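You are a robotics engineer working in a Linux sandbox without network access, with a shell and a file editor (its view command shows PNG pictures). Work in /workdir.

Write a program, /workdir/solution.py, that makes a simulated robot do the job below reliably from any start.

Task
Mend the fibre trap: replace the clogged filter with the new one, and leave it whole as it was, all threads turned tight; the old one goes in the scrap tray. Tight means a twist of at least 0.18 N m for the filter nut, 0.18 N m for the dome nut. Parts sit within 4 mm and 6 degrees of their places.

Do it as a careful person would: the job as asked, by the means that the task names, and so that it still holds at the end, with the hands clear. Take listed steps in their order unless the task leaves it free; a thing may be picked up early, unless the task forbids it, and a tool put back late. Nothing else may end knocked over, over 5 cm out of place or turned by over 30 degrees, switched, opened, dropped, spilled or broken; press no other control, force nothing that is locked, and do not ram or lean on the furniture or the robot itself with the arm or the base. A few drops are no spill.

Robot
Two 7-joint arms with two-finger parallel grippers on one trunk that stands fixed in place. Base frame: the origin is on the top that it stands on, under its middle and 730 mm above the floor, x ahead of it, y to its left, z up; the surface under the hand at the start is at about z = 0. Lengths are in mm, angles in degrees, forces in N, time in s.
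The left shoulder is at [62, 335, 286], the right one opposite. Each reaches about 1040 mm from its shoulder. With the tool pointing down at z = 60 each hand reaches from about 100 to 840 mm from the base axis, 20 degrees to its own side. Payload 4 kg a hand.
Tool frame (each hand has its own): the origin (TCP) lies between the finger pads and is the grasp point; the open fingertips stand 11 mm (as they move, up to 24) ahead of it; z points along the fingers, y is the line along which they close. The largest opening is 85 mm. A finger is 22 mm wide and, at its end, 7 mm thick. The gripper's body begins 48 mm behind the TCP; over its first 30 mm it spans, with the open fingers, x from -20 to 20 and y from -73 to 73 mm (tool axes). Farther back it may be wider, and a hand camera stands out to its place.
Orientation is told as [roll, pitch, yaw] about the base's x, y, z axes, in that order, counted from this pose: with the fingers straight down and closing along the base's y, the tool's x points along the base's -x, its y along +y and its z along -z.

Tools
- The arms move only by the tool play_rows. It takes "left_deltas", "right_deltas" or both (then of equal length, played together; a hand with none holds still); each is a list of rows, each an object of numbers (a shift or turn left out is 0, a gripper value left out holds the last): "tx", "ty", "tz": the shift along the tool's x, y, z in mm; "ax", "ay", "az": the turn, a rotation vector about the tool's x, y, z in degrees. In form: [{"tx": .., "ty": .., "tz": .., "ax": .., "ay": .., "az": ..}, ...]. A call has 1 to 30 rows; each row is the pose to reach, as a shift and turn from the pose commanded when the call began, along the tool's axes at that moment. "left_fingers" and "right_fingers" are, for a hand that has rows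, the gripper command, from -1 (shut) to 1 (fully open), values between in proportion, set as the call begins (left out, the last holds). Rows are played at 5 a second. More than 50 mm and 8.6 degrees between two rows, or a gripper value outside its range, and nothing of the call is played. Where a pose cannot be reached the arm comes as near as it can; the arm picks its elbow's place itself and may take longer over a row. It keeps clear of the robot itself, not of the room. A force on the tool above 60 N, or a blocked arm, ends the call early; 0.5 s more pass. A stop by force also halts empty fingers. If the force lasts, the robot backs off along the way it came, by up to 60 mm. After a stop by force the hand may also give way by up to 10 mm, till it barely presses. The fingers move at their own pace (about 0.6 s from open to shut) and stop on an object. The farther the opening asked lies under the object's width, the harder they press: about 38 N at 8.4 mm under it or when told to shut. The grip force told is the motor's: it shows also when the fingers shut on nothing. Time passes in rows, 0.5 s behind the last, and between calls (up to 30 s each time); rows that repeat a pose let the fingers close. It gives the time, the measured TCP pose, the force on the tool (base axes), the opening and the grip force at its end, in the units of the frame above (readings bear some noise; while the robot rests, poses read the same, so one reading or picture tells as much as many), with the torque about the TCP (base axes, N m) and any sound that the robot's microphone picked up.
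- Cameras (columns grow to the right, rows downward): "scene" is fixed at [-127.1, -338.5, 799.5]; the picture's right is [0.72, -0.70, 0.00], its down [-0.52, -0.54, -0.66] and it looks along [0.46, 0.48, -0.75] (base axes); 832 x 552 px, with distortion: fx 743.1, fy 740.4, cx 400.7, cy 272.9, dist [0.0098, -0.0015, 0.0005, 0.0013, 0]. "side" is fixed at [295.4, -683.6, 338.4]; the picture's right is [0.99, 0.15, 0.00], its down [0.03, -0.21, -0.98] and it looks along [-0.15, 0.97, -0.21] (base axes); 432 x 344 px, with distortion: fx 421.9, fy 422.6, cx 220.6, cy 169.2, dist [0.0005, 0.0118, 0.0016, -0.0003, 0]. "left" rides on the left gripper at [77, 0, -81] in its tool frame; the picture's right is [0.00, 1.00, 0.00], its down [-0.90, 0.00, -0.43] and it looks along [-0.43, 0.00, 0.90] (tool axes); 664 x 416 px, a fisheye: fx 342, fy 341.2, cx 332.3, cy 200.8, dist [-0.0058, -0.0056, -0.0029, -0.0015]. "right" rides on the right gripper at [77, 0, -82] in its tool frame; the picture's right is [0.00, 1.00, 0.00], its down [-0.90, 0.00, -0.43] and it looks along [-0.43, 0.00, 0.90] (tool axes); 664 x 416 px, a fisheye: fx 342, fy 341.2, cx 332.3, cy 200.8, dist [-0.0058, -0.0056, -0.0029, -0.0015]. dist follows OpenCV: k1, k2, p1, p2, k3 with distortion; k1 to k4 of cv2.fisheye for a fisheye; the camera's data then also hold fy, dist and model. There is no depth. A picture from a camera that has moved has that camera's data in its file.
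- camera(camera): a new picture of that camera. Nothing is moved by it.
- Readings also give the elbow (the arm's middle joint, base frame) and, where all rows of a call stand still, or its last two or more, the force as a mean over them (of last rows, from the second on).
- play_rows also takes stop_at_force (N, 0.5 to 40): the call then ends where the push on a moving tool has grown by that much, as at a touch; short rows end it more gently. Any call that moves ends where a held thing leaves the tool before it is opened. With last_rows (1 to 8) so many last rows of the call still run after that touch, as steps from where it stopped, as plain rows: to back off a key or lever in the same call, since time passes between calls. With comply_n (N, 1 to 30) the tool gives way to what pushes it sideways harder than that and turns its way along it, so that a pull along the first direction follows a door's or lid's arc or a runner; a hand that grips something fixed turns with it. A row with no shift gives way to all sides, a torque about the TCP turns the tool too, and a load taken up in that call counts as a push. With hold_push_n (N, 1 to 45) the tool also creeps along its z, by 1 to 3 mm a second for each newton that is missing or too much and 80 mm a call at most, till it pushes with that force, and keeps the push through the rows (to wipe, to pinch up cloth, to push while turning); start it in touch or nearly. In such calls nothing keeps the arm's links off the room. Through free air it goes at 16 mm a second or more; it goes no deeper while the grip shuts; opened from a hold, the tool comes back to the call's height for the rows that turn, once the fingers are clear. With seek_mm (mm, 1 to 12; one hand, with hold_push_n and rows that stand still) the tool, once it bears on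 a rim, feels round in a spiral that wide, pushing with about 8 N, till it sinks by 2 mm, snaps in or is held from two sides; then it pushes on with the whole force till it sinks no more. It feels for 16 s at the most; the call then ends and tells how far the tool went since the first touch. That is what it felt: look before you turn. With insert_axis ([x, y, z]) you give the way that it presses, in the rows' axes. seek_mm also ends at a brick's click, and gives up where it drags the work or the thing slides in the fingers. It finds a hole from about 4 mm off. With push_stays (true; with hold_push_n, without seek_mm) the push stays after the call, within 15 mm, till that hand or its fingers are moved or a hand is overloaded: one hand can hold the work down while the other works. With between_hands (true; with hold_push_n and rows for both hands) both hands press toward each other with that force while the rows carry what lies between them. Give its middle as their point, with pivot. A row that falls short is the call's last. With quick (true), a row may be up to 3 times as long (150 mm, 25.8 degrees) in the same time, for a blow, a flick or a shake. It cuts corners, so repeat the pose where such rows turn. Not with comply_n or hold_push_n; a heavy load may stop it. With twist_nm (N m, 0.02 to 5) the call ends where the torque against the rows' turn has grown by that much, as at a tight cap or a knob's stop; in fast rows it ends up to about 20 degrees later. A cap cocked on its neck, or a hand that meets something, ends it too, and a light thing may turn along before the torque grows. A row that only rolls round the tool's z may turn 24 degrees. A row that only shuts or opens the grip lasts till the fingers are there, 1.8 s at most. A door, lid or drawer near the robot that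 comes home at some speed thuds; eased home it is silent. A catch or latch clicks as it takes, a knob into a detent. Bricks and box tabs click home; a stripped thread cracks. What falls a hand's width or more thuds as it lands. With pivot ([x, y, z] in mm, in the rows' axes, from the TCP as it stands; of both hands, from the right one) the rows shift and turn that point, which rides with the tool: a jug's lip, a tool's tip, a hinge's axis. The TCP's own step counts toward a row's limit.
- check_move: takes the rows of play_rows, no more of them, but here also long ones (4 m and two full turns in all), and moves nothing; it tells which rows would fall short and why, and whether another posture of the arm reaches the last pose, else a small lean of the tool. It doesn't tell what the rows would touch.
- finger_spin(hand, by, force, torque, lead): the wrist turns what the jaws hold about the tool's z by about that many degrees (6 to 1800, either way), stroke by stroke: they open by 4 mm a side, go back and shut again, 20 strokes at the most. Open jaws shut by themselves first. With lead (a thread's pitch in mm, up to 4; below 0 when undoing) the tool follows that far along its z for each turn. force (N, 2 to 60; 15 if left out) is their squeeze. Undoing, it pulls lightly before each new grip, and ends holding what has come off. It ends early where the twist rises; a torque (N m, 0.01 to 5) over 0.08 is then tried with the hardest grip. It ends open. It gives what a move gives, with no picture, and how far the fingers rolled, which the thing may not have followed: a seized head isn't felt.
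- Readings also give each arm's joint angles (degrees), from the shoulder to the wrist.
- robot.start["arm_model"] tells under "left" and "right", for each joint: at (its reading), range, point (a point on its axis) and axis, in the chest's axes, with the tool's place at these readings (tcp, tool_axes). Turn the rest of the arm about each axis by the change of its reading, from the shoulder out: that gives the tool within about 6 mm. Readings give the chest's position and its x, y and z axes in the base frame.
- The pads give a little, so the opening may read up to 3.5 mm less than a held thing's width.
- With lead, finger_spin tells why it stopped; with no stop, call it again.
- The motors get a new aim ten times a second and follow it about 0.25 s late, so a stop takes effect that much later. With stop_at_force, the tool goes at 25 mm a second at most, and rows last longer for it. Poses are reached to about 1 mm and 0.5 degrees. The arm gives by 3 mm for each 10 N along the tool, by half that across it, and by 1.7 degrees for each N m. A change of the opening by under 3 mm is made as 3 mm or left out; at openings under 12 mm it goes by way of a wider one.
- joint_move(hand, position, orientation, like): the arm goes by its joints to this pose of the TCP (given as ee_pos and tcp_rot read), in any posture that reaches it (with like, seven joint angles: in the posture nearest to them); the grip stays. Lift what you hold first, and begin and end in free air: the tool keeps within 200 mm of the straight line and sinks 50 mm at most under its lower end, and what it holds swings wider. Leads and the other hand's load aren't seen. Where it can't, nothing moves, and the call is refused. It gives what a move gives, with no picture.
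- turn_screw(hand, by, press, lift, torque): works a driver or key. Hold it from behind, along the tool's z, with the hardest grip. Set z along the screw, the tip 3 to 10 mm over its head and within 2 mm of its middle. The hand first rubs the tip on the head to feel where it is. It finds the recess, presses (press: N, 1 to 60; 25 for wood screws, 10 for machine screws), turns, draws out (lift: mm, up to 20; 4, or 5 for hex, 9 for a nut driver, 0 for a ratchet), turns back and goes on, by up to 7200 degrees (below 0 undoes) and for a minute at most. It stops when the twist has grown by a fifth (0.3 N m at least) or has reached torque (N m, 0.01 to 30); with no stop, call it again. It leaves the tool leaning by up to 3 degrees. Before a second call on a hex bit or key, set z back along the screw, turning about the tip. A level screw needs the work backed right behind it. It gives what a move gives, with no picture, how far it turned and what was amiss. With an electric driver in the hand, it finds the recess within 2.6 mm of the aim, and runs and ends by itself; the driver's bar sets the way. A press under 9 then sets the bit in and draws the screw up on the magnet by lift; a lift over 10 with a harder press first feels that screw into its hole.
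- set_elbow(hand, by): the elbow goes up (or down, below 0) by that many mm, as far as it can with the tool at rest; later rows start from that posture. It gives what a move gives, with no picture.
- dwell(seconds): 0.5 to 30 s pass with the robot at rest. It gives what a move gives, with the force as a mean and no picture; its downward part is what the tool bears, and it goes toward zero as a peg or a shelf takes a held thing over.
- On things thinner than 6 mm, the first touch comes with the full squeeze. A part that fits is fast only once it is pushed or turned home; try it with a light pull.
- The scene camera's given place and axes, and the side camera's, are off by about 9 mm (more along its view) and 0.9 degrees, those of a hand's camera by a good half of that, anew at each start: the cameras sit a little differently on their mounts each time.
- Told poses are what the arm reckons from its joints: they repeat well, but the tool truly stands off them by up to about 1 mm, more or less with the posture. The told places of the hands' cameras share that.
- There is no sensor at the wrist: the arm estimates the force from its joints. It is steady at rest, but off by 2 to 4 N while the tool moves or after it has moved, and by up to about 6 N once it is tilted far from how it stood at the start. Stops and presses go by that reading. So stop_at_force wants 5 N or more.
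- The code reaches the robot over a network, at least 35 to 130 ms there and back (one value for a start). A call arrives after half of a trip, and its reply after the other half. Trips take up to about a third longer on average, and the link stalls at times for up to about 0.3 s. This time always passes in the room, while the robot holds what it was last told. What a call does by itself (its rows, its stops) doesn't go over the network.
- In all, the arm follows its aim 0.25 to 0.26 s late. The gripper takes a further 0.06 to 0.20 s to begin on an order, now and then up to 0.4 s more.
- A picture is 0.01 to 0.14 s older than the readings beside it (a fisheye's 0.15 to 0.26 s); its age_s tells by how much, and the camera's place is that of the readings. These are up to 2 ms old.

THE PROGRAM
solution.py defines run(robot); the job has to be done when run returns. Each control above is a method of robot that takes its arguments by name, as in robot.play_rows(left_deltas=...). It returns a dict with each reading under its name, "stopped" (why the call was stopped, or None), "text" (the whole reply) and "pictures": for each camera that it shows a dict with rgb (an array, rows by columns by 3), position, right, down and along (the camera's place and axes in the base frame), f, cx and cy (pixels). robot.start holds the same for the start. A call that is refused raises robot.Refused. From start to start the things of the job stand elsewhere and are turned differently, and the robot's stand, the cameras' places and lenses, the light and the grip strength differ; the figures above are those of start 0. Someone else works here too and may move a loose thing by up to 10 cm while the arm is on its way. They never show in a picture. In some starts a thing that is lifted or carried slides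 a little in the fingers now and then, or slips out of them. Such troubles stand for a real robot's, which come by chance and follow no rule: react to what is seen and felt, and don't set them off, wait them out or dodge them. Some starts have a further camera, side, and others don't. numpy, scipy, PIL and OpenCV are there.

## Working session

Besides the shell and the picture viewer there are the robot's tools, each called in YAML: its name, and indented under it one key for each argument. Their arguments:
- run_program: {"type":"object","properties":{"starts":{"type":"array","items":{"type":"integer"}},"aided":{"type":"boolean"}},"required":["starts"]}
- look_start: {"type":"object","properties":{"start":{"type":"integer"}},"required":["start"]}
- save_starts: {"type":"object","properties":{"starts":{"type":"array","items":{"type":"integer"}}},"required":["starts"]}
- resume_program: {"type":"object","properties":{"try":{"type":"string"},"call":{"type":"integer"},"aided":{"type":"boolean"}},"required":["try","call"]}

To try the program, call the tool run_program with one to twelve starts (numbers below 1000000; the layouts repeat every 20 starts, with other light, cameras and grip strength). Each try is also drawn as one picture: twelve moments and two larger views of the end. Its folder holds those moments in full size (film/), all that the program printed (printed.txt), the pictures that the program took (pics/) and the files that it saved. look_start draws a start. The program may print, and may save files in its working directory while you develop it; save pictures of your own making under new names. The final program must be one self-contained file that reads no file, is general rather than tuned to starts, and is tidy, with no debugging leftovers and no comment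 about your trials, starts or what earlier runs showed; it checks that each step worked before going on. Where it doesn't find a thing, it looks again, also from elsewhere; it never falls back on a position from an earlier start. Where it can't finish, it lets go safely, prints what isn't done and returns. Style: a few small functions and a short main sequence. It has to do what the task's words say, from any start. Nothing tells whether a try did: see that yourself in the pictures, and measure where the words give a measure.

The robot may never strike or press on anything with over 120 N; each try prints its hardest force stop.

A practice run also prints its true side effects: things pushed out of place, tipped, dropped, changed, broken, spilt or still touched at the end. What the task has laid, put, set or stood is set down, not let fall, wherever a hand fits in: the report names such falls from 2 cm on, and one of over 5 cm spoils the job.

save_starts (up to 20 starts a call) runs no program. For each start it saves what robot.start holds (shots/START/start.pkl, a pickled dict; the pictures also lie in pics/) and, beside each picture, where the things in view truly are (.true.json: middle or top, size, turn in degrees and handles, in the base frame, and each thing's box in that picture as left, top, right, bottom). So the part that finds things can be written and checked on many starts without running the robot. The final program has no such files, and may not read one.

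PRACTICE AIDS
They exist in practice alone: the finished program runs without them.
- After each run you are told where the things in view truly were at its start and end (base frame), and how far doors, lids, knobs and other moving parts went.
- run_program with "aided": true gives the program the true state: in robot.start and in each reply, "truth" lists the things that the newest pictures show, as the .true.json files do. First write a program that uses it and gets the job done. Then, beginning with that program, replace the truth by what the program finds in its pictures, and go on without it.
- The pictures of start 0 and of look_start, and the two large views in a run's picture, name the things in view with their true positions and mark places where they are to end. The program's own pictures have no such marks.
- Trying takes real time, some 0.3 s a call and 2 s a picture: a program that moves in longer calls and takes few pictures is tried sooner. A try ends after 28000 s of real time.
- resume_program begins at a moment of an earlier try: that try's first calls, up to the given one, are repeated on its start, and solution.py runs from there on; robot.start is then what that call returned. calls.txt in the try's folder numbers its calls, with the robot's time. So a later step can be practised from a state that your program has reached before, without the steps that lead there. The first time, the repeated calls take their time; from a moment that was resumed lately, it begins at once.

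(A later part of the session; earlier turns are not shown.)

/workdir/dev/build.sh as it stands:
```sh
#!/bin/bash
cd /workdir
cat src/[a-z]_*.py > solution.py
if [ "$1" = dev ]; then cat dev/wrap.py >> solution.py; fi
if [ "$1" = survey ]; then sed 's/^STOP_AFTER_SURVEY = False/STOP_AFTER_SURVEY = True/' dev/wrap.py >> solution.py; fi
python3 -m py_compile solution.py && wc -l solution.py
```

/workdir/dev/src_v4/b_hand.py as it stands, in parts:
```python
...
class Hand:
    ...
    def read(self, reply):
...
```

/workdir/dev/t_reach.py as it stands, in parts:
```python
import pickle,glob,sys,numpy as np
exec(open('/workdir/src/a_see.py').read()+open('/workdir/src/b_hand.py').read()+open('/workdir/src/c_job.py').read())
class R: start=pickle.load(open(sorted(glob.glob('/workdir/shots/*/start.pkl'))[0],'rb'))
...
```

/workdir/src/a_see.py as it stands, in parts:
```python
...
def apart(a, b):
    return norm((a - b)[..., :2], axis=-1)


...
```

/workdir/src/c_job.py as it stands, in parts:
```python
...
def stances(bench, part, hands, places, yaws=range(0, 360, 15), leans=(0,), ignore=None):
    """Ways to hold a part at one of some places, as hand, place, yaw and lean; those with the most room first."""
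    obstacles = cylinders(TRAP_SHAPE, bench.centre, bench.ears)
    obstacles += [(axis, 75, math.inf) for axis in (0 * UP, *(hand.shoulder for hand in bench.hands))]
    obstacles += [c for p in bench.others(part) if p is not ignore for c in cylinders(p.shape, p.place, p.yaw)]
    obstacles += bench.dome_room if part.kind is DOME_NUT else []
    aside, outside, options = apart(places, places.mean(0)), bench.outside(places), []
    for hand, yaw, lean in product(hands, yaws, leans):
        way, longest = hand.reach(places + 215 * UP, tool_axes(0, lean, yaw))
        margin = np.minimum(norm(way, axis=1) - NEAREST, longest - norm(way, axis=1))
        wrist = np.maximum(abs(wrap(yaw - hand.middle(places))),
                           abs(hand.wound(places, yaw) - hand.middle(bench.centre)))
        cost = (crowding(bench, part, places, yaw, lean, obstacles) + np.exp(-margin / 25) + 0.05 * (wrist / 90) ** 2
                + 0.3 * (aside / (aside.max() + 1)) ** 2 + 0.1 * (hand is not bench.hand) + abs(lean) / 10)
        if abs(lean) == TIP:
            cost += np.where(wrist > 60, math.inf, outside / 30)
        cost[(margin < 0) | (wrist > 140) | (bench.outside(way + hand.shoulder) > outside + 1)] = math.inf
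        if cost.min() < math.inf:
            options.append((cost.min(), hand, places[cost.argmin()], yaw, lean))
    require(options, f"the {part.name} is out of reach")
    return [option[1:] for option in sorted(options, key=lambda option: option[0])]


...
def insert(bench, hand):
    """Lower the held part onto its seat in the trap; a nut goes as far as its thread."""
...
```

```bash
cd /workdir && python3 dev/t_reach.py; cat runs/054_start138/printed.txt; grep -n "===\|!!\|go_to_best" runs/054_start138/log.txt | head -60
```

```text
138 | l40 (330,-240)y75 c0.73 | l-40 (110,200)y90 c2.12 | r40 (110,200)y270 c1.68 | r-40 (330,-240)y240 c1.77
  inverted pick reach 72 72
139 | l40 (380,-180)y135 c0.95 | l-40 (150,190)y90 c1.07 | r40 (150,210)y270 c0.25 | r-40 (140,60)y255 c1.28
  inverted pick reach 84 84
130 | l40 (80,-220)y90 c1.09 | l-40 (190,270)y165 c2.37 | r40 (250,270)y285 c1.52 | r-40 (160,-270)y180 c1.79
  inverted pick reach 60 60
133 | l40 (310,-240)y90 c2.19 | l-40 (90,220)y90 c2.11 | r40 (110,220)y270 c1.39 | r-40 (310,-250)y255 c3.18
  inverted pick reach 60 60
128 | l40 (150,-230)y90 c1.22 | l-40 (110,-80)y105 c1.50 | r40 (350,150)y285 c5.24 | r-40 (170,-270)y180 c0.78
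  inverted pick reach 72 72
set_upright: the left dome nut is out of reach
set_upright: the left dome nut is out of reach
set_upright: the left dome nut is out of reach
set_upright: the left dome nut is out of reach
set_upright: the left dome nut is out of reach
set_upright: the left dome nut is out of reach
set_upright: the left dome nut is out of reach
set_upright: the left dome nut is out of reach
calls 884 t 2625.2 cpu 102
29:<< go_to_best . filter nut [[right [ 309.19 -288.17   -0.  ] 270 -20]] = [right [ 309.19 -288.17   -0.  ] 270] cpu 0.0
64:<< go_to_best . filter nut [[left [ 307.11 -285.26    0.  ] -120.00 0] [left [ 307.11 -285.26    0.  ] 60.00 0]] = [left [ 307.11 -285.26    0.  ] -120.00] cpu 0.0
107:<< go_to_best . filter nut [[left [110. 200.   0.] 90 -40.00]] = [left [110. 200.   0.] 90] cpu 0.0
146:<< go_to_best . filter nut [[right [109.93 199.53   0.  ] 135 0]] = [right [109.93 199.53   0.  ] 135] cpu 0.0
156:<< go_to_best . filter nut [[right [107.64 178.89   0.  ] 135 0]] = [right [107.64 178.89   0.  ] 135] cpu 0.0
171:=== SPOIL left dome nut 2
178:<< go_to_best . left dome nut [[right [119.14 140.39   0.  ] 285 40]] = [right [119.14 140.39   0.  ] 285] cpu 0.0
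208:<< go_to_best . left dome nut [[right [ 330. -240.    0.] 240 -40]] = [right [ 330. -240.    0.] 240] cpu 0.0
243:<< go_to_best . left dome nut [[right [ 330.81 -241.33    0.  ] 240 -20]] = [right [ 330.81 -241.33    0.  ] 240] cpu 0.0
262:<< go_to_best . left dome nut [[right [ 334.27 -231.72   -0.  ] 285 0]] = [right [ 334.27 -231.72   -0.  ] 285] cpu 0.0
293:<< go_to_best . left dome nut [[left [ 334.35 -231.23   -0.  ] -120.00 0] [right [ 334.35 -231.23   -0.  ] -120.00 0] [left [ 334.35 -231.23   -0.  ] 60.00 0]] = [left [ 334.35 -231.23   -0.  ] -120.00] cpu 0.0
327:<< go_to_best . left dome nut [[left [100. 220.   0.] 90 -40.00]] = [left [100. 220.   0.] 90] cpu 0.0
360:=== RIGHT left dome nut
373:<< go_to_best . left dome nut [[right [100.02 220.89   0.  ] 135 -20]] = [right [100.02 220.89   0.  ] 135] cpu 0.0
386:<< go_to_best . left dome nut [[right [ 98.23 207.78  -0.  ] 135 -20]] = [right [ 98.23 207.78  -0.  ] 135] cpu 0.0
411:<< go_to_best . left dome nut [[right [ 98.42 207.94  -0.  ] 270 40]] = [right [ 98.42 207.94  -0.  ] 270] cpu 0.0
444:<< go_to_best . left dome nut [[right [ 330. -240.    0.] 240 -40]] = [right [ 330. -240.    0.] 240] cpu 0.0
479:<< go_to_best . left dome nut [[right [ 329.59 -240.91    0.  ] 240 -20]] = [right [ 329.59 -240.91    0.  ] 240] cpu 0.0
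511:<< go_to_best . left dome nut [[left [ 333.27 -233.73    0.  ] -120.00 0] [right [ 333.27 -233.73    0.  ] -120.00 0] [left [ 333.27 -233.73    0.  ] 60.00 0]] = [left [ 333.27 -233.73    0.  ] -120.00] cpu 0.0
552:<< go_to_best . left dome nut [[left [100. 220.   0.] 90 -40.00]] = [left [100. 220.   0.] 90] cpu 0.0
593:<< go_to_best . left dome nut [[right [100.5  219.25   0.  ] 150 -20]] = [right [100.5  219.25   0.  ] 150] cpu 0.0
608:<< go_to_best . left dome nut [[right [ 98.18 202.9    0.  ] 135 0]] = [right [ 98.18 202.9    0.  ] 135] cpu 0.0
623:=== SPOIL right dome nut 2
634:<< go_to_best . right dome nut [[left [ 347.84 -169.78    0.  ] 75 40]] = [left [ 347.84 -169.78    0.  ] 75] cpu 0.0
660:<< go_to_best . right dome nut [[left [120. 140.   0.] 105 -40]] = [left [120. 140.   0.] 105] cpu 0.0
699:<< go_to_best . right dome nut [[right [120.05 140.01   0.  ] 285 0]] = [right [120.05 140.01   0.  ] 285] cpu 0.0
721:<< go_to_best . right dome nut [[right [122.11 131.6   -0.  ] 290.00 0]] = [right [122.11 131.6   -0.  ] 290.00] cpu 0.0
741:<< go_to_best . right dome nut [[right [360. 270.   0.] 195 40.00]] = [right [360. 270.   0.] 195] cpu 0.0
774:=== RIGHT right dome nut
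787:<< go_to_best . right dome nut [[left [361.02 270.44   0.  ] 30 0]] = [left [361.02 270.44   0.  ] 30] cpu 0.0
819:<< go_to_best . right dome nut [[right [350.26 268.42   0.  ] 195 40]] = [right [350.26 268.42   0.  ] 195] cpu 0.0
848:<< go_to_best . right dome nut [[right [ 360. -250.    0.] 255 -40]] = [right [ 360. -250.    0.] 255] cpu 0.0
885:<< go_to_best . right dome nut [[right [ 360.08 -249.83    0.  ] 270 -20]] = [right [ 360.08 -249.83    0.  ] 270] cpu 0.0
912:<< go_to_best . right dome nut [[right [ 361.08 -240.8     0.  ] -110.00 0] [left [ 361.08 -240.8     0.  ] -110.00 0] [left [ 361.08 -240.8     0.  ] 70.00 0]] = [right [ 361.08 -240.8     0.  ] -110.00] cpu 0.0
939:<< go_to_best . right dome nut [[right [ 360. -250.    0.] 255 -40.00]] = [right [ 360. -250.    0.] 255] cpu 0.0
976:<< go_to_best . right dome nut [[right [ 360.96 -248.41    0.  ] 270 -20]] = [right [ 360.96 -248.41    0.  ] 270] cpu 0.0
994:<< go_to_best . right dome nut [[right [ 366.41 -223.67    0.  ] 270 0]] = [right [ 366.41 -223.67    0.  ] 270] cpu 0.0
1012:=== SPOIL left dome nut 2
1019:<< go_to_best . left dome nut [[right [ 98.33 203.08   0.  ] 285 40]] = [right [ 98.33 203.08   0.  ] 285] cpu 0.0
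1045:<< go_to_best . left dome nut [[right [ 340. -260.    0.] 240 -40]] = [right [ 340. -260.    0.] 240] cpu 0.0
1087:<< go_to_best . left dome nut [[right [ 340.36 -261.63    0.  ] 255 -20]] = [right [ 340.36 -261.63    0.  ] 255] cpu 0.0
1114:<< go_to_best . left dome nut [[right [ 344.88 -252.36   -0.  ] -120.00 0] [left [ 344.88 -252.36   -0.  ] -120.00 0] [left [ 344.88 -252.36   -0.  ] 60.00 0]] = [right [ 344.88 -252.36   -0.  ] -120.00] cpu 0.0
1139:<< go_to_best . left dome nut [[right [ 340. -260.    0.] 240 -40.00]] = [right [ 340. -260.    0.] 240] cpu 0.0
1172:=== RIGHT left dome nut
1181:<< go_to_best . left dome nut [[right [ 338.32 -261.03    0.  ] 255 -20]] = [right [ 338.32 -261.03    0.  ] 255] cpu 0.0
1200:<< go_to_best . left dome nut [[right [ 348.35 -242.58    0.  ] 240 -20]] = [right [ 348.35 -242.58    0.  ] 240] cpu 0.0
1229:<< go_to_best . left dome nut [[left [ 348.5  -242.72    0.  ] 75 40]] = [left [ 348.5  -242.72    0.  ] 75] cpu 0.0
1257:<< go_to_best . left dome nut [[left [100. 220.   0.] 90 -40]] = [left [100. 220.   0.] 90] cpu 0.0
1293:<< go_to_best . left dome nut [[right [ 99.56 221.02   0.  ] 135 -20]] = [right [ 99.56 221.02   0.  ] 135] cpu 0.0
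1313:!! go_to_best the left dome nut is out of reach @779
1314:!! turn_over the left dome nut is out of reach @779
1315:!! set_upright the left dome nut is out of reach @779
1323:<< go_to_best . left dome nut [[right [ 95.01 212.36  -0.  ] 135 -20]] = [right [ 95.01 212.36  -0.  ] 135] cpu 0.0
1344:!! go_to_best the left dome nut is out of reach @794
1345:!! turn_over the left dome nut is out of reach @794
1346:!! set_upright the left dome nut is out of reach @794
1354:<< go_to_best . left dome nut [[right [ 95.06 212.11  -0.  ] 135 -20]] = [right [ 95.06 212.11  -0.  ] 135] cpu 0.0
1375:!! go_to_best the left dome nut is out of reach @809
1376:!! turn_over the left dome nut is out of reach @809
1377:!! set_upright the left dome nut is out of reach @809
```

```bash
cd /workdir && cp -r src dev/src_v5 && python3 - <<'E'
import sys
sys.path.insert(0,'dev')
from ed import *
s=open('src/c_job.py').read()
old="""            cost += np.where(wrist > 60, math.inf, outside / 30)
"""
new="""            cornered = apart(abs(places), abs(hand.shoulder)) < 160
            cost += np.where(wrist > 60, math.inf, outside / 30 + 2 * cornered)
"""
assert old in s
open('src/c_job.py','w').write(s.replace(old,new))
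E
python3 dev/t_reach.py; awk 'length>120' src/*.py; dev/build.sh
```

```text
138 | l40 (330,-240)y75 c0.73 | l-40 (210,-190)y165 c3.93 | r40 (120,180)y270 c2.45 | r-40 (330,-240)y240 c1.77
  inverted pick reach 72 72
139 | l40 (380,-180)y135 c0.95 | l-40 (150,190)y90 c1.07 | r40 (150,200)y270 c0.40 | r-40 (140,60)y255 c1.28
  inverted pick reach 84 84
130 | l40 (80,-220)y90 c1.09 | l-40 (210,270)y165 c4.39 | r40 (250,270)y285 c1.52 | r-40 (160,-270)y180 c1.79
  inverted pick reach 60 60
133 | l40 (310,-240)y90 c2.19 | l-40 (90,220)y90 c2.11 | r40 (110,220)y270 c1.39 | r-40 (310,-250)y255 c3.18
  inverted pick reach 60 60
128 | l40 (210,-270)y105 c1.44 | l-40 (110,-80)y105 c1.50 | r40 (350,150)y285 c5.24 | r-40 (210,-270)y180 c1.73
  inverted pick reach 72 72
1156 solution.py
```

```bash
cd /workdir && cp dev/src_v5/*.py src/ && dev/build.sh && cp solution.py dev/final_v5.py && grep -n "truth\|open(\|log(" solution.py
```

```text
1155 solution.py
169:    light = np.log(plan + 0.15)
```

run_program:
  starts: [140,141,142,143,144,145,146,147,148,149,150,151]

```text
start 140: the program ran to its end; ended at 2560 s after 1204 calls; force stops 0; side effects: none; picture: runs/055_start140/film.png
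truly, at the start (base frame, mm): new filter middle [295.0, -162.0, 34.0], turned 53.0 degrees; foam sleeve middle [237.0, 30.0, 51.0], turned -90.0 degrees; filter lid middle [237.0, 30.0, 92.0], turned -90.0 degrees; trap dome middle [237.0, 30.0, 106.0], turned -90.0 degrees; filter nut middle [237.0, 30.0, 105.0], turned -90.0 degrees; dome nut middle [237.0, 118.0, 63.0], turned -90.0 degrees; dome nut middle [237.0, -58.0, 63.0], turned -90.0 degrees; scrap tray top [336.0, 334.0, 4.0], turned -105.0 degrees; fibre trap leaflet middle [483.0, -1.0, 133.0], turned -90.0 degrees; scrap tray middle [336.0, 334.0, 15.0], turned -105.0 degrees; clamp bar middle [247.0, -327.0, 21.0], turned 0.0 degrees
truly, at the end (base frame, mm): new filter middle [238.0, 30.0, 48.0], turned 11.0 degrees; foam sleeve middle [238.0, 30.0, 51.0], turned -92.0 degrees; filter lid middle [238.0, 30.0, 91.0], turned -60.0 degrees; trap dome middle [237.0, 29.0, 106.0], turned -90.0 degrees; filter nut middle [237.0, 30.0, 105.0], turned -120.0 degrees; dome nut middle [237.0, 118.0, 63.0], turned -39.0 degrees; dome nut middle [237.0, -58.0, 63.0], turned -43.0 degrees; clogged filter middle [353.0, 337.0, 38.0], turned 0.0 degrees; scrap tray top [336.0, 334.0, 4.0], turned -105.0 degrees
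remove: it slipped out of the fingers
The trap is mended.

start 141: the program ran to its end; ended at 2630 s after 1276 calls; force stops 0; side effects: none; picture: runs/055_start141/film.png
truly, at the start (base frame, mm): new filter middle [223.0, -208.0, 34.0], turned -86.0 degrees; foam sleeve middle [237.0, -20.0, 51.0], turned -90.0 degrees; filter lid middle [237.0, -20.0, 92.0], turned -90.0 degrees; trap dome middle [237.0, -20.0, 106.0], turned -90.0 degrees; filter nut middle [237.0, -20.0, 105.0], turned -90.0 degrees; dome nut middle [237.0, 68.0, 63.0], turned -90.0 degrees; dome nut middle [237.0, -108.0, 63.0], turned -90.0 degrees; scrap tray top [364.0, 250.0, 4.0], turned -75.0 degrees; fibre trap leaflet middle [484.0, -125.0, 133.0], turned -96.0 degrees; scrap tray middle [364.0, 250.0, 15.0], turned -75.0 degrees; clamp bar middle [247.0, -377.0, 21.0], turned 0.0 degrees
truly, at the end (base frame, mm): new filter middle [238.0, -20.0, 48.0], turned 139.0 degrees; foam sleeve middle [237.0, -20.0, 51.0], turned -106.0 degrees; filter lid middle [236.0, -20.0, 91.0], turned -113.0 degrees; trap dome middle [237.0, -19.0, 106.0], turned -90.0 degrees; filter nut middle [237.0, -20.0, 105.0], turned -120.0 degrees; dome nut middle [237.0, 68.0, 63.0], turned -41.0 degrees; dome nut middle [237.0, -108.0, 63.0], turned -24.0 degrees; clogged filter middle [372.0, 250.0, 38.0], turned -32.0 degrees; scrap tray top [364.0, 250.0, 4.0], turned -75.0 degrees
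refit: the new filter is not where it should be
The trap is mended.

start 142: the program ran to its end; ended at 2587 s after 1259 calls; force stops 0; side effects: none; picture: runs/055_start142/film.png
truly, at the start (base frame, mm): new filter middle [111.0, -106.0, 34.0], turned -25.0 degrees; foam sleeve middle [237.0, 30.0, 51.0], turned -90.0 degrees; filter lid middle [237.0, 30.0, 92.0], turned -90.0 degrees; trap dome middle [237.0, 30.0, 106.0], turned -90.0 degrees; filter nut middle [237.0, 30.0, 105.0], turned -90.0 degrees; dome nut middle [237.0, 118.0, 63.0], turned -90.0 degrees; dome nut middle [237.0, -58.0, 63.0], turned -90.0 degrees; scrap tray top [240.0, 245.0, 4.0], turned -125.0 degrees; fibre trap leaflet middle [528.0, 110.0, 133.0], turned -90.0 degrees; scrap tray middle [240.0, 245.0, 15.0], turned -125.0 degrees; clamp bar middle [247.0, -327.0, 21.0], turned 0.0 degrees; clamp bar middle [247.0, -375.0, 21.0], turned 0.0 degrees
truly, at the end (base frame, mm): new filter middle [237.0, 30.0, 48.0], turned -40.0 degrees; foam sleeve middle [238.0, 30.0, 51.0], turned 165.0 degrees; filter lid middle [238.0, 30.0, 91.0], turned -89.0 degrees; trap dome middle [237.0, 30.0, 106.0], turned -90.0 degrees; filter nut middle [237.0, 30.0, 105.0], turned -120.0 degrees; dome nut middle [237.0, 118.0, 63.0], turned -42.0 degrees; dome nut middle [237.0, -58.0, 63.0], turned -21.0 degrees; clogged filter middle [244.0, 244.0, 38.0], turned -111.0 degrees; scrap tray top [240.0, 245.0, 4.0], turned -125.0 degrees
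The trap is mended.

start 143: the program ran to its end; ended at 2566 s after 1283 calls; force stops 0; side effects: none; picture: runs/055_start143/film.png
truly, at the start (base frame, mm): new filter middle [129.0, -193.0, 34.0], turned -176.0 degrees; foam sleeve middle [287.0, -70.0, 51.0], turned -90.0 degrees; filter lid middle [287.0, -70.0, 92.0], turned -90.0 degrees; trap dome middle [287.0, -70.0, 106.0], turned -90.0 degrees; filter nut middle [287.0, -70.0, 105.0], turned -90.0 degrees; dome nut middle [287.0, 18.0, 63.0], turned -90.0 degrees; dome nut middle [287.0, -158.0, 63.0], turned -90.0 degrees; scrap tray top [274.0, 129.0, 4.0], turned -102.0 degrees; fibre trap leaflet middle [489.0, -67.0, 133.0], turned -97.0 degrees; clamp bar middle [297.0, -427.0, 21.0], turned 0.0 degrees; clamp bar middle [297.0, -475.0, 21.0], turned 0.0 degrees; strip holder middle [297.0, -493.0, 9.0], turned -90.0 degrees; heating strip middle [297.0, -520.0, 19.0], turned 0.0 degrees; insulating bar middle [297.0, -562.0, 25.0], turned 0.0 degrees; scrap tray middle [274.0, 129.0, 15.0], turned -102.0 degrees
truly, at the end (base frame, mm): new filter middle [287.0, -70.0, 48.0], turned 112.0 degrees; foam sleeve middle [287.0, -70.0, 51.0], turned -105.0 degrees; filter lid middle [287.0, -70.0, 91.0], turned -80.0 degrees; trap dome middle [287.0, -70.0, 106.0], turned -90.0 degrees; filter nut middle [287.0, -70.0, 105.0], turned -108.0 degrees; dome nut middle [287.0, -158.0, 63.0], turned -26.0 degrees; clogged filter middle [277.0, 134.0, 38.0], turned -121.0 degrees; scrap tray top [274.0, 129.0, 4.0], turned -102.0 degrees
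refit: it slipped out of the fingers
The trap is mended.

start 144: the program ran to its end; ended at 2596 s after 1242 calls; force stops 0; side effects: none; picture: runs/055_start144/film.png
truly, at the start (base frame, mm): new filter middle [97.0, -179.0, 34.0], turned -102.0 degrees; foam sleeve middle [237.0, -20.0, 51.0], turned -90.0 degrees; filter lid middle [237.0, -20.0, 92.0], turned -90.0 degrees; trap dome middle [237.0, -20.0, 106.0], turned -90.0 degrees; filter nut middle [237.0, -20.0, 105.0], turned -90.0 degrees; dome nut middle [237.0, 68.0, 63.0], turned -90.0 degrees; dome nut middle [237.0, -108.0, 63.0], turned -90.0 degrees; scrap tray top [265.0, 233.0, 4.0], turned -92.0 degrees; fibre trap leaflet middle [481.0, -76.0, 133.0], turned -98.0 degrees; scrap tray middle [265.0, 233.0, 15.0], turned -92.0 degrees; clamp bar middle [247.0, -377.0, 21.0], turned 0.0 degrees; clamp bar middle [247.0, -425.0, 21.0], turned 0.0 degrees; strip holder middle [247.0, -443.0, 9.0], turned -90.0 degrees; heating strip middle [247.0, -470.0, 19.0], turned 0.0 degrees
truly, at the end (base frame, mm): new filter middle [238.0, -20.0, 48.0], turned 123.0 degrees; foam sleeve middle [238.0, -20.0, 51.0], turned -89.0 degrees; filter lid middle [238.0, -20.0, 91.0], turned -89.0 degrees; trap dome middle [237.0, -20.0, 106.0], turned -90.0 degrees; filter nut middle [237.0, -20.0, 105.0], turned -60.0 degrees; dome nut middle [237.0, 68.0, 63.0], turned -35.0 degrees; dome nut middle [237.0, -108.0, 63.0], turned -21.0 degrees; clogged filter middle [265.0, 232.0, 38.0], turned -120.0 degrees; scrap tray top [265.0, 233.0, 4.0], turned -92.0 degrees
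refit: the filter nut is not where it should be
The trap is mended.

start 145: the program ran to its end; ended at 2581 s after 1283 calls; force stops 0; side effects: none; picture: runs/055_start145/film.png
truly, at the start (base frame, mm): new filter middle [198.0, -135.0, 34.0], turned -175.0 degrees; foam sleeve middle [237.0, 30.0, 51.0], turned -90.0 degrees; filter lid middle [237.0, 30.0, 92.0], turned -90.0 degrees; trap dome middle [237.0, 30.0, 106.0], turned -90.0 degrees; filter nut middle [237.0, 30.0, 105.0], turned -90.0 degrees; dome nut middle [237.0, 118.0, 63.0], turned -90.0 degrees; dome nut middle [237.0, -58.0, 63.0], turned -90.0 degrees; scrap tray top [343.0, 339.0, 4.0], turned -86.0 degrees; scrap tray middle [343.0, 339.0, 15.0], turned -86.0 degrees; fibre trap leaflet middle [479.0, 2.0, 133.0], turned -88.0 degrees
truly, at the end (base frame, mm): new filter middle [237.0, 30.0, 48.0], turned 80.0 degrees; foam sleeve middle [237.0, 31.0, 51.0], turned -83.0 degrees; filter lid middle [236.0, 30.0, 91.0], turned -90.0 degrees; trap dome middle [237.0, 29.0, 106.0], turned -90.0 degrees; filter nut middle [237.0, 30.0, 105.0], turned -121.0 degrees; dome nut middle [237.0, 118.0, 63.0], turned -32.0 degrees; dome nut middle [237.0, -58.0, 63.0], turned -21.0 degrees; clogged filter middle [358.0, 343.0, 38.0], turned 3.0 degrees; scrap tray top [343.0, 339.0, 4.0], turned -86.0 degrees
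remove: it slipped out of the fingers
The trap is mended.

start 146: the program ran to its end; ended at 2728 s after 1314 calls; force stops 0; side effects: none; picture: runs/055_start146/film.png
truly, at the start (base frame, mm): new filter middle [62.0, -156.0, 34.0], turned -102.0 degrees; foam sleeve middle [237.0, -70.0, 51.0], turned -90.0 degrees; filter lid middle [237.0, -70.0, 92.0], turned -90.0 degrees; trap dome middle [237.0, -70.0, 106.0], turned -90.0 degrees; filter nut middle [237.0, -70.0, 105.0], turned -90.0 degrees; dome nut middle [237.0, 18.0, 63.0], turned -90.0 degrees; dome nut middle [237.0, -158.0, 63.0], turned -90.0 degrees; scrap tray top [322.0, 246.0, 4.0], turned -67.0 degrees; fibre trap leaflet middle [510.0, -71.0, 133.0], turned -89.0 degrees; scrap tray middle [322.0, 246.0, 15.0], turned -67.0 degrees; clamp bar middle [247.0, -427.0, 21.0], turned 0.0 degrees
truly, at the end (base frame, mm): new filter middle [238.0, -70.0, 48.0], turned -159.0 degrees; foam sleeve middle [238.0, -70.0, 51.0], turned -89.0 degrees; filter lid middle [237.0, -69.0, 91.0], turned -89.0 degrees; trap dome middle [237.0, -69.0, 106.0], turned -90.0 degrees; filter nut middle [237.0, -70.0, 105.0], turned -118.0 degrees; dome nut middle [237.0, 18.0, 63.0], turned -35.0 degrees; dome nut middle [237.0, -158.0, 63.0], turned -26.0 degrees; clogged filter middle [319.0, 240.0, 38.0], turned -119.0 degrees; scrap tray top [322.0, 246.0, 4.0], turned -67.0 degrees
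The trap is mended.

start 147: the program ran to its end; ended at 2590 s after 1225 calls; force stops 0; side effects: none; picture: runs/055_start147/film.png
truly, at the start (base frame, mm): new filter middle [223.0, -278.0, 34.0], turned -16.0 degrees; foam sleeve middle [237.0, -20.0, 51.0], turned -90.0 degrees; filter lid middle [237.0, -20.0, 92.0], turned -90.0 degrees; trap dome middle [237.0, -20.0, 106.0], turned -90.0 degrees; filter nut middle [237.0, -20.0, 105.0], turned -90.0 degrees; dome nut middle [237.0, 68.0, 63.0], turned -90.0 degrees; dome nut middle [237.0, -108.0, 63.0], turned -90.0 degrees; scrap tray top [374.0, 275.0, 4.0], turned -125.0 degrees; fibre trap leaflet middle [494.0, -84.0, 133.0], turned -99.0 degrees; scrap tray middle [374.0, 275.0, 15.0], turned -125.0 degrees; clamp bar middle [247.0, -377.0, 21.0], turned 0.0 degrees; clamp bar middle [247.0, -425.0, 21.0], turned 0.0 degrees
truly, at the end (base frame, mm): new filter middle [238.0, -20.0, 48.0], turned -165.0 degrees; foam sleeve middle [237.0, -21.0, 51.0], turned -90.0 degrees; filter lid middle [237.0, -19.0, 91.0], turned -75.0 degrees; trap dome middle [238.0, -19.0, 106.0], turned -90.0 degrees; filter nut middle [237.0, -20.0, 105.0], turned -119.0 degrees; dome nut middle [237.0, 68.0, 63.0], turned -32.0 degrees; dome nut middle [237.0, -108.0, 63.0], turned -32.0 degrees; clogged filter middle [379.0, 274.0, 38.0], turned -14.0 degrees; scrap tray top [374.0, 275.0, 4.0], turned -125.0 degrees
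refit: the filter nut is not where it should be
The trap is mended.

start 148: the program ran to its end; ended at 2582 s after 1256 calls; force stops 0; side effects: none; picture: runs/055_start148/film.png
truly, at the start (base frame, mm): new filter middle [74.0, -227.0, 34.0], turned -127.0 degrees; foam sleeve middle [287.0, -70.0, 51.0], turned -90.0 degrees; filter lid middle [287.0, -70.0, 92.0], turned -90.0 degrees; trap dome middle [287.0, -70.0, 106.0], turned -90.0 degrees; filter nut middle [287.0, -70.0, 105.0], turned -90.0 degrees; dome nut middle [287.0, 18.0, 63.0], turned -90.0 degrees; dome nut middle [287.0, -158.0, 63.0], turned -90.0 degrees; scrap tray top [296.0, 233.0, 4.0], turned -86.0 degrees; fibre trap leaflet middle [551.0, -107.0, 133.0], turned -92.0 degrees; scrap tray middle [296.0, 233.0, 15.0], turned -86.0 degrees; clamp bar middle [297.0, -427.0, 21.0], turned 0.0 degrees; clamp bar middle [297.0, -475.0, 21.0], turned 0.0 degrees; strip holder middle [297.0, -493.0, 9.0], turned -90.0 degrees; heating strip middle [297.0, -520.0, 19.0], turned 0.0 degrees
truly, at the end (base frame, mm): foam sleeve middle [287.0, -71.0, 51.0], turned -92.0 degrees; filter lid middle [288.0, -70.0, 91.0], turned -91.0 degrees; trap dome middle [287.0, -69.0, 106.0], turned -90.0 degrees; filter nut middle [287.0, -70.0, 105.0], turned -115.0 degrees; dome nut middle [287.0, 18.0, 63.0], turned -31.0 degrees; dome nut middle [287.0, -158.0, 63.0], turned -6.0 degrees; clogged filter middle [296.0, 231.0, 38.0], turned -112.0 degrees; scrap tray top [296.0, 233.0, 4.0], turned -86.0 degrees
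The trap is mended.

start 149: the program ran to its end; ended at 2590 s after 1212 calls; force stops 0; side effects: none; picture: runs/055_start149/film.png
truly, at the start (base frame, mm): new filter middle [164.0, -124.0, 34.0], turned -65.0 degrees; foam sleeve middle [237.0, 30.0, 51.0], turned -90.0 degrees; filter lid middle [237.0, 30.0, 92.0], turned -90.0 degrees; trap dome middle [237.0, 30.0, 106.0], turned -90.0 degrees; filter nut middle [237.0, 30.0, 105.0], turned -90.0 degrees; dome nut middle [237.0, 118.0, 63.0], turned -90.0 degrees; dome nut middle [237.0, -58.0, 63.0], turned -90.0 degrees; scrap tray top [184.0, 235.0, 4.0], turned -91.0 degrees; fibre trap leaflet middle [477.0, 71.0, 133.0], turned -78.0 degrees; clamp bar middle [247.0, -327.0, 21.0], turned 0.0 degrees; scrap tray middle [184.0, 235.0, 15.0], turned -91.0 degrees; clamp bar middle [247.0, -375.0, 21.0], turned 0.0 degrees
truly, at the end (base frame, mm): new filter middle [237.0, 29.0, 48.0], turned 24.0 degrees; foam sleeve middle [237.0, 28.0, 51.0], turned -60.0 degrees; filter lid middle [237.0, 30.0, 91.0], turned 151.0 degrees; trap dome middle [238.0, 30.0, 106.0], turned -90.0 degrees; filter nut middle [237.0, 30.0, 105.0], turned -120.0 degrees; dome nut middle [237.0, 118.0, 63.0], turned -36.0 degrees; dome nut middle [237.0, -58.0, 63.0], turned 42.0 degrees; clogged filter middle [197.0, 231.0, 38.0], turned 149.0 degrees; scrap tray top [184.0, 235.0, 4.0], turned -91.0 degrees
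The trap is mended.

start 150: the program ran to its end; ended at 2531 s after 1182 calls; force stops 0; side effects: none; picture: runs/055_start150/film.png
truly, at the start (base frame, mm): new filter middle [260.0, -243.0, 34.0], turned 106.0 degrees; foam sleeve middle [237.0, -70.0, 51.0], turned -90.0 degrees; filter lid middle [237.0, -70.0, 92.0], turned -90.0 degrees; trap dome middle [237.0, -70.0, 106.0], turned -90.0 degrees; filter nut middle [237.0, -70.0, 105.0], turned -90.0 degrees; dome nut middle [237.0, 18.0, 63.0], turned -90.0 degrees; dome nut middle [237.0, -158.0, 63.0], turned -90.0 degrees; scrap tray top [412.0, 206.0, 4.0], turned -117.0 degrees; fibre trap leaflet middle [456.0, -146.0, 133.0], turned -99.0 degrees; scrap tray middle [412.0, 206.0, 15.0], turned -117.0 degrees; clamp bar middle [247.0, -427.0, 21.0], turned 0.0 degrees; clamp bar middle [247.0, -475.0, 21.0], turned 0.0 degrees
truly, at the end (base frame, mm): new filter middle [237.0, -70.0, 48.0], turned 91.0 degrees; foam sleeve middle [237.0, -70.0, 51.0], turned -89.0 degrees; filter lid middle [237.0, -70.0, 91.0], turned -86.0 degrees; trap dome middle [238.0, -69.0, 106.0], turned -90.0 degrees; filter nut middle [237.0, -70.0, 105.0], turned -126.0 degrees; dome nut middle [237.0, 18.0, 63.0], turned -14.0 degrees; dome nut middle [237.0, -158.0, 63.0], turned -26.0 degrees; clogged filter middle [413.0, 209.0, 38.0], turned -14.0 degrees; scrap tray top [412.0, 206.0, 4.0], turned -117.0 degrees
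The trap is mended.

start 151: the program ran to its end; ended at 2556 s after 1231 calls; force stops 0; side effects: none; picture: runs/055_start151/film.png
truly, at the start (base frame, mm): new filter middle [354.0, -201.0, 34.0], turned -41.0 degrees; foam sleeve middle [337.0, 30.0, 51.0], turned -90.0 degrees; filter lid middle [337.0, 30.0, 92.0], turned -90.0 degrees; trap dome middle [337.0, 30.0, 106.0], turned -90.0 degrees; filter nut middle [337.0, 30.0, 105.0], turned -90.0 degrees; dome nut middle [337.0, 118.0, 63.0], turned -90.0 degrees; dome nut middle [337.0, -58.0, 63.0], turned -90.0 degrees; scrap tray top [374.0, 255.0, 4.0], turned 92.0 degrees; fibre trap leaflet middle [576.0, -12.0, 133.0], turned -91.0 degrees; scrap tray middle [374.0, 255.0, 15.0], turned 92.0 degrees; clamp bar middle [347.0, -327.0, 21.0], turned 0.0 degrees; clamp bar middle [347.0, -375.0, 21.0], turned 0.0 degrees; strip holder middle [347.0, -393.0, 9.0], turned -90.0 degrees; heating strip middle [347.0, -420.0, 19.0], turned 0.0 degrees
truly, at the end (base frame, mm): new filter middle [338.0, 31.0, 48.0], turned 157.0 degrees; foam sleeve middle [338.0, 31.0, 51.0], turned -90.0 degrees; filter lid middle [337.0, 31.0, 91.0], turned -90.0 degrees; trap dome middle [338.0, 31.0, 106.0], turned -90.0 degrees; filter nut middle [337.0, 30.0, 105.0], turned 138.0 degrees; dome nut middle [337.0, 118.0, 63.0], turned -28.0 degrees; dome nut middle [337.0, -58.0, 63.0], turned -20.0 degrees; clogged filter middle [375.0, 258.0, 38.0], turned 46.0 degrees; scrap tray top [374.0, 255.0, 4.0], turned 92.0 degrees
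refit: the dome is not where it should be
The trap is mended.
```

View /workdir/runs/055_start143/film.png

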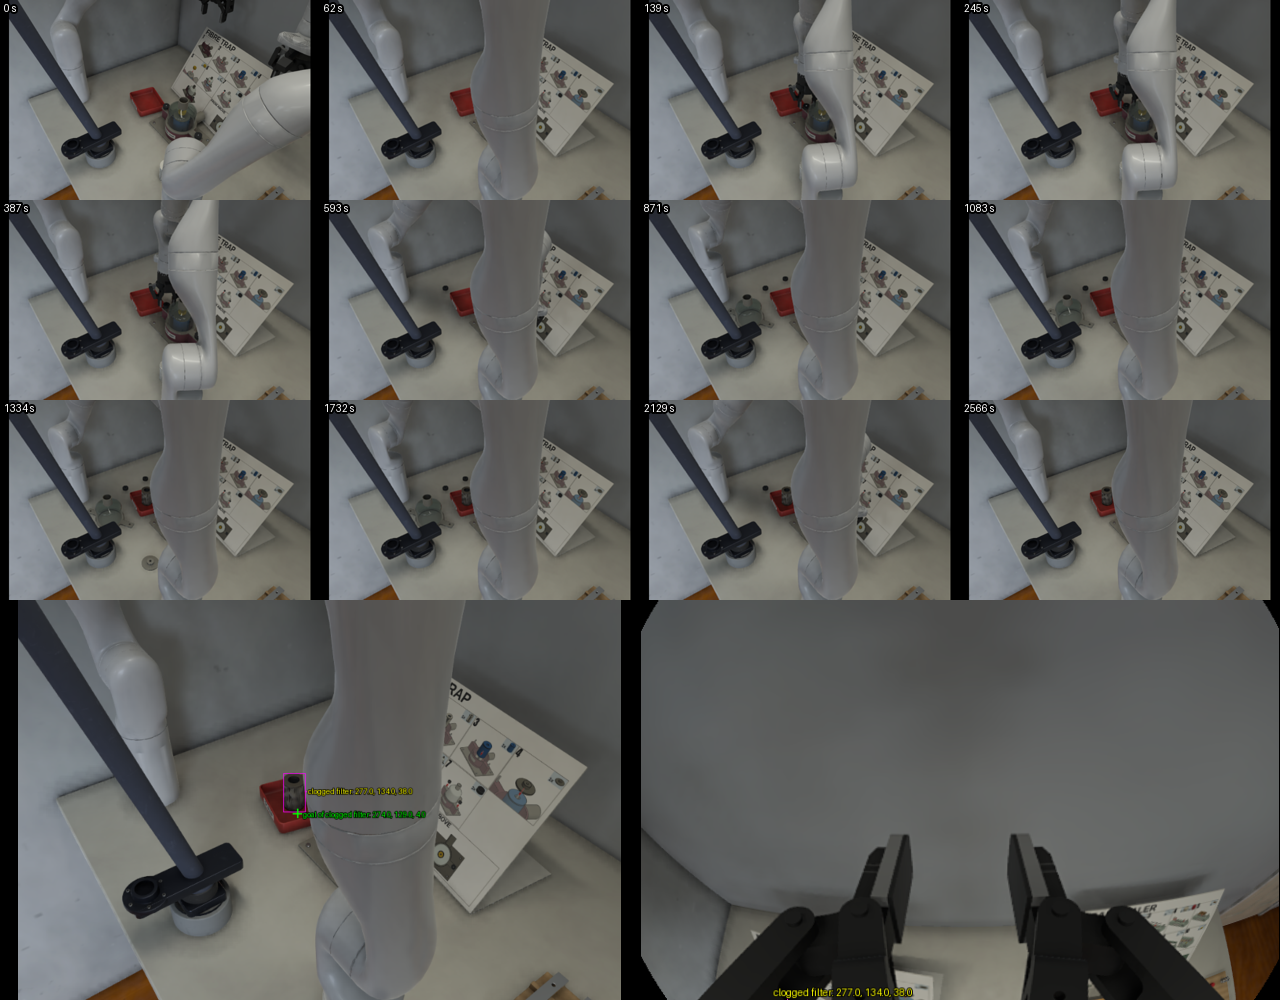

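View /workdir/runs/055_start148/film.png

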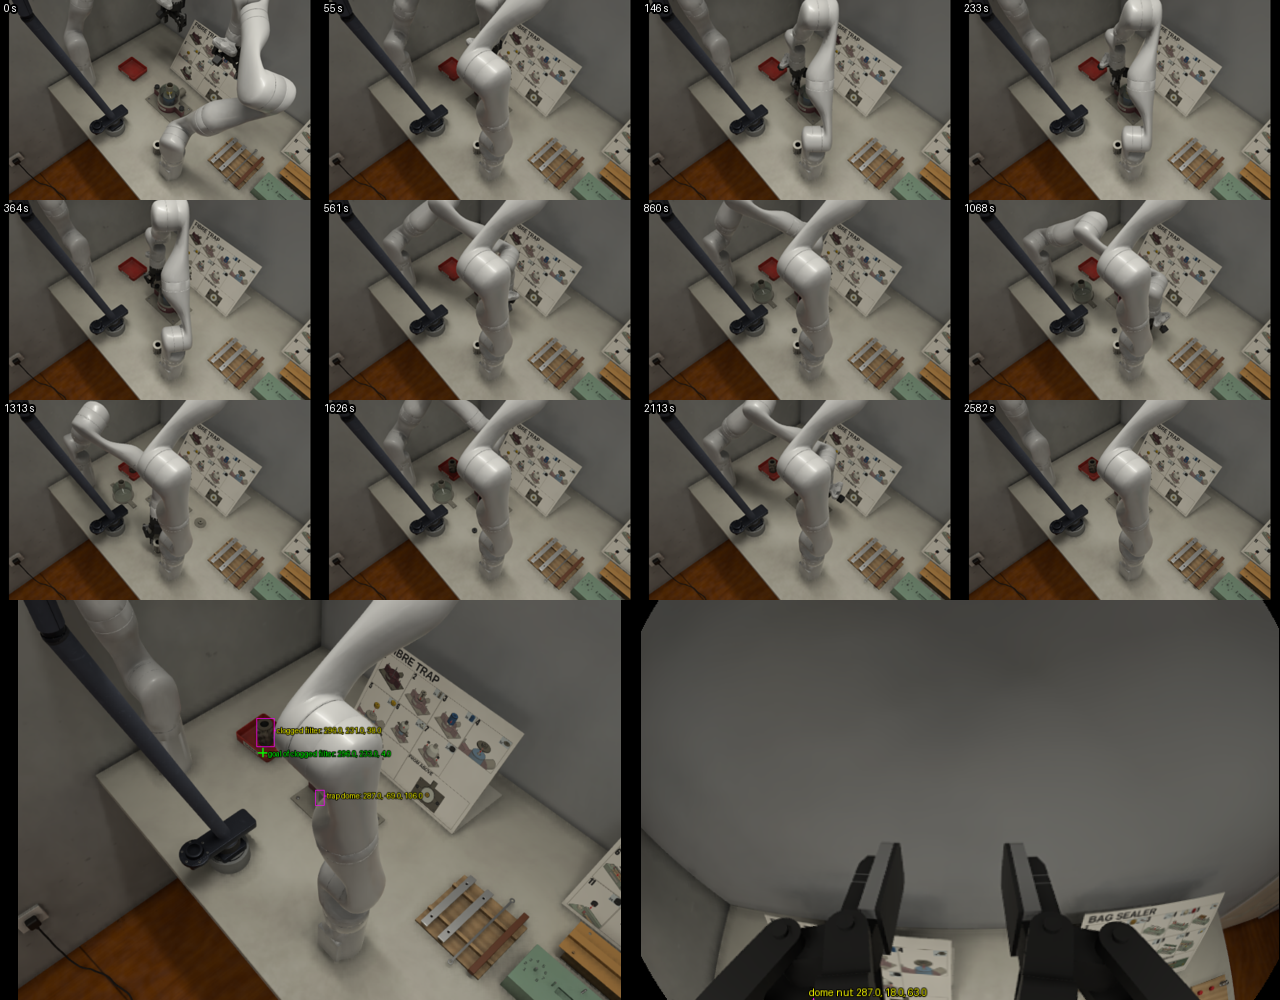

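```bash
cd /workdir; ls runs/055_start143 runs/055_start143/film; ls runs/055_start143/pics | wc -l; head -20 runs/055_start143/calls.txt | cut -c1-250; cat dev/slips.py; cat dev/pic.py; cat dev/mont.py
```

```text
runs/055_start143:
calls.txt
film
film.png
pics
printed.txt
solution.py

runs/055_start143/film:
00_0s.png
01_62s.png
02_139s.png
03_245s.png
04_387s.png
05_593s.png
06_871s.png
07_1083s.png
08_1334s.png
09_1732s.png
10_2129s.png
11_2566s.png
248
1 7.8 s joint_move
2 15.6 s joint_move
3 18.9 s joint_move
4 19.8 s play_rows
5 22.8 s play_rows
6 23.8 s dwell
7 23.8 s camera
8 25.8 s play_rows
9 26.9 s dwell
10 26.9 s camera
11 29.5 s play_rows
12 30.5 s dwell
13 30.6 s camera
14 33.3 s play_rows
15 34.4 s dwell
16 34.4 s camera
17 37.0 s play_rows
18 38.0 s dwell
19 38.0 s camera
20 39.8 s play_rows
import re,glob,sys
rows=[]
for f in sorted(glob.glob(sys.argv[1] if len(sys.argv)>1 else 'runs/0[3-9]*_start*/log.txt')):
    run=f.split('/')[1]
    L=open(f).read().split('\n'); step=None; ev=[]; last={}
    if not any(l.startswith('== STEP remove left dome nut') for l in L): continue
    steps=[l for l in L if l.startswith('== STEP')]
    for i,l in enumerate(L):
        if l.startswith('== STEP'): step=l[8:].split(' @')[0]; last={}
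        if l.startswith('>> lift'): last={}
        if 'left the tool' in l or 'thud' in l: ev.append((step,'fell' if 'left' in l else 'thud'))
        m=re.match(r'\s+load (.*?) hang \[(.*?)\]',l)
        if m:
            h=[float(v) for v in m[2].split()]
            if m[1] in last and m[1]!='sleeve' and max(abs(a-b) for a,b in zip(h,last[m[1]]))>2.5: ev.append((step,'slid %s'%[round(a-b) for a,b in zip(h,last[m[1]])]))
            last[m[1]]=h
    ev=list(dict.fromkeys(ev))
    rows.append((run,len(steps),ev))
print(len(rows), 'runs;', sum(n>=15 for _,n,_ in rows),'complete')
for run,n,ev in rows:
    if ev: print(run,n,'; '.join('%s %s'%e for e in ev)[:200])
"""pic(run, call) -> picture file of that camera call"""
import re, os, glob
def pic(run, call):
    cams = [int(m[1]) for m in (re.match(r'#(\d+) camera', l) for l in open(f'runs/{run}/log.txt')) if m]
    files = sorted((f for f in glob.glob(f'runs/{run}/pics/*.png') if not os.path.basename(f).startswith('000_')), key=lambda f: int(os.path.basename(f).split('_')[0]))
    k = max(i for i, c in enumerate(cams) if c <= call)
    return files[k]
if __name__ == '__main__':
    import sys
    print(*[pic(a.split(':')[0], int(a.split(':')[1])) for a in sys.argv[1:]])
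import sys
from PIL import Image, ImageDraw
def mont(files,out,cols=2,scale=1.0,rot=0,crop=None):
    ims=[]
    for f in files:
        im=Image.open(f).convert('RGB')
        if crop: im=im.crop(crop)
        if rot: im=im.rotate(rot,expand=True)
        im=im.resize((int(im.width*scale),int(im.height*scale)),Image.LANCZOS)
        ImageDraw.Draw(im).text((4,4),'/'.join(f.split('/')[-3:]).replace('/pics',''),fill=(255,255,0))
        ims.append(im)
    W=max(i.width for i in ims);H=max(i.height for i in ims)
    o=Image.new('RGB',(W*cols,H*((len(ims)+cols-1)//cols)))
    for i,im in enumerate(ims): o.paste(im,((i%cols)*W,(i//cols)*H))
    o.save(out)
if __name__=='__main__':
    import argparse
    a=argparse.ArgumentParser(); a.add_argument('files',nargs='+'); a.add_argument('-o',default='dev/m.png'); a.add_argument('-c',type=int,default=2); a.add_argument('-s',type=float,default=1); a.add_argument('-r',type=int,default=0); a.add_argument('-k',type=int,nargs=4)
    x=a.parse_args(); mont(x.files,x.o,x.c,x.s,x.r,x.k)
```

```bash
cd /workdir && F=""; for s in 140 141 142 143 144 145 146 147 148 149 150 151; do F="$F $(ls runs/055_start$s/pics/*.png | sort -V | tail -1)"; done; python3 dev/mont.py $F -o dev/m.png -c 3 -s 0.7; ls runs/055_start148/pics/*.png | sort -V | wc -l; python3 dev/mont.py $(ls runs/055_start148/pics/*.png | sort -V | sed -n '69,88p') -o dev/m1.png -c 4 -s 0.55
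```

```text
116
```

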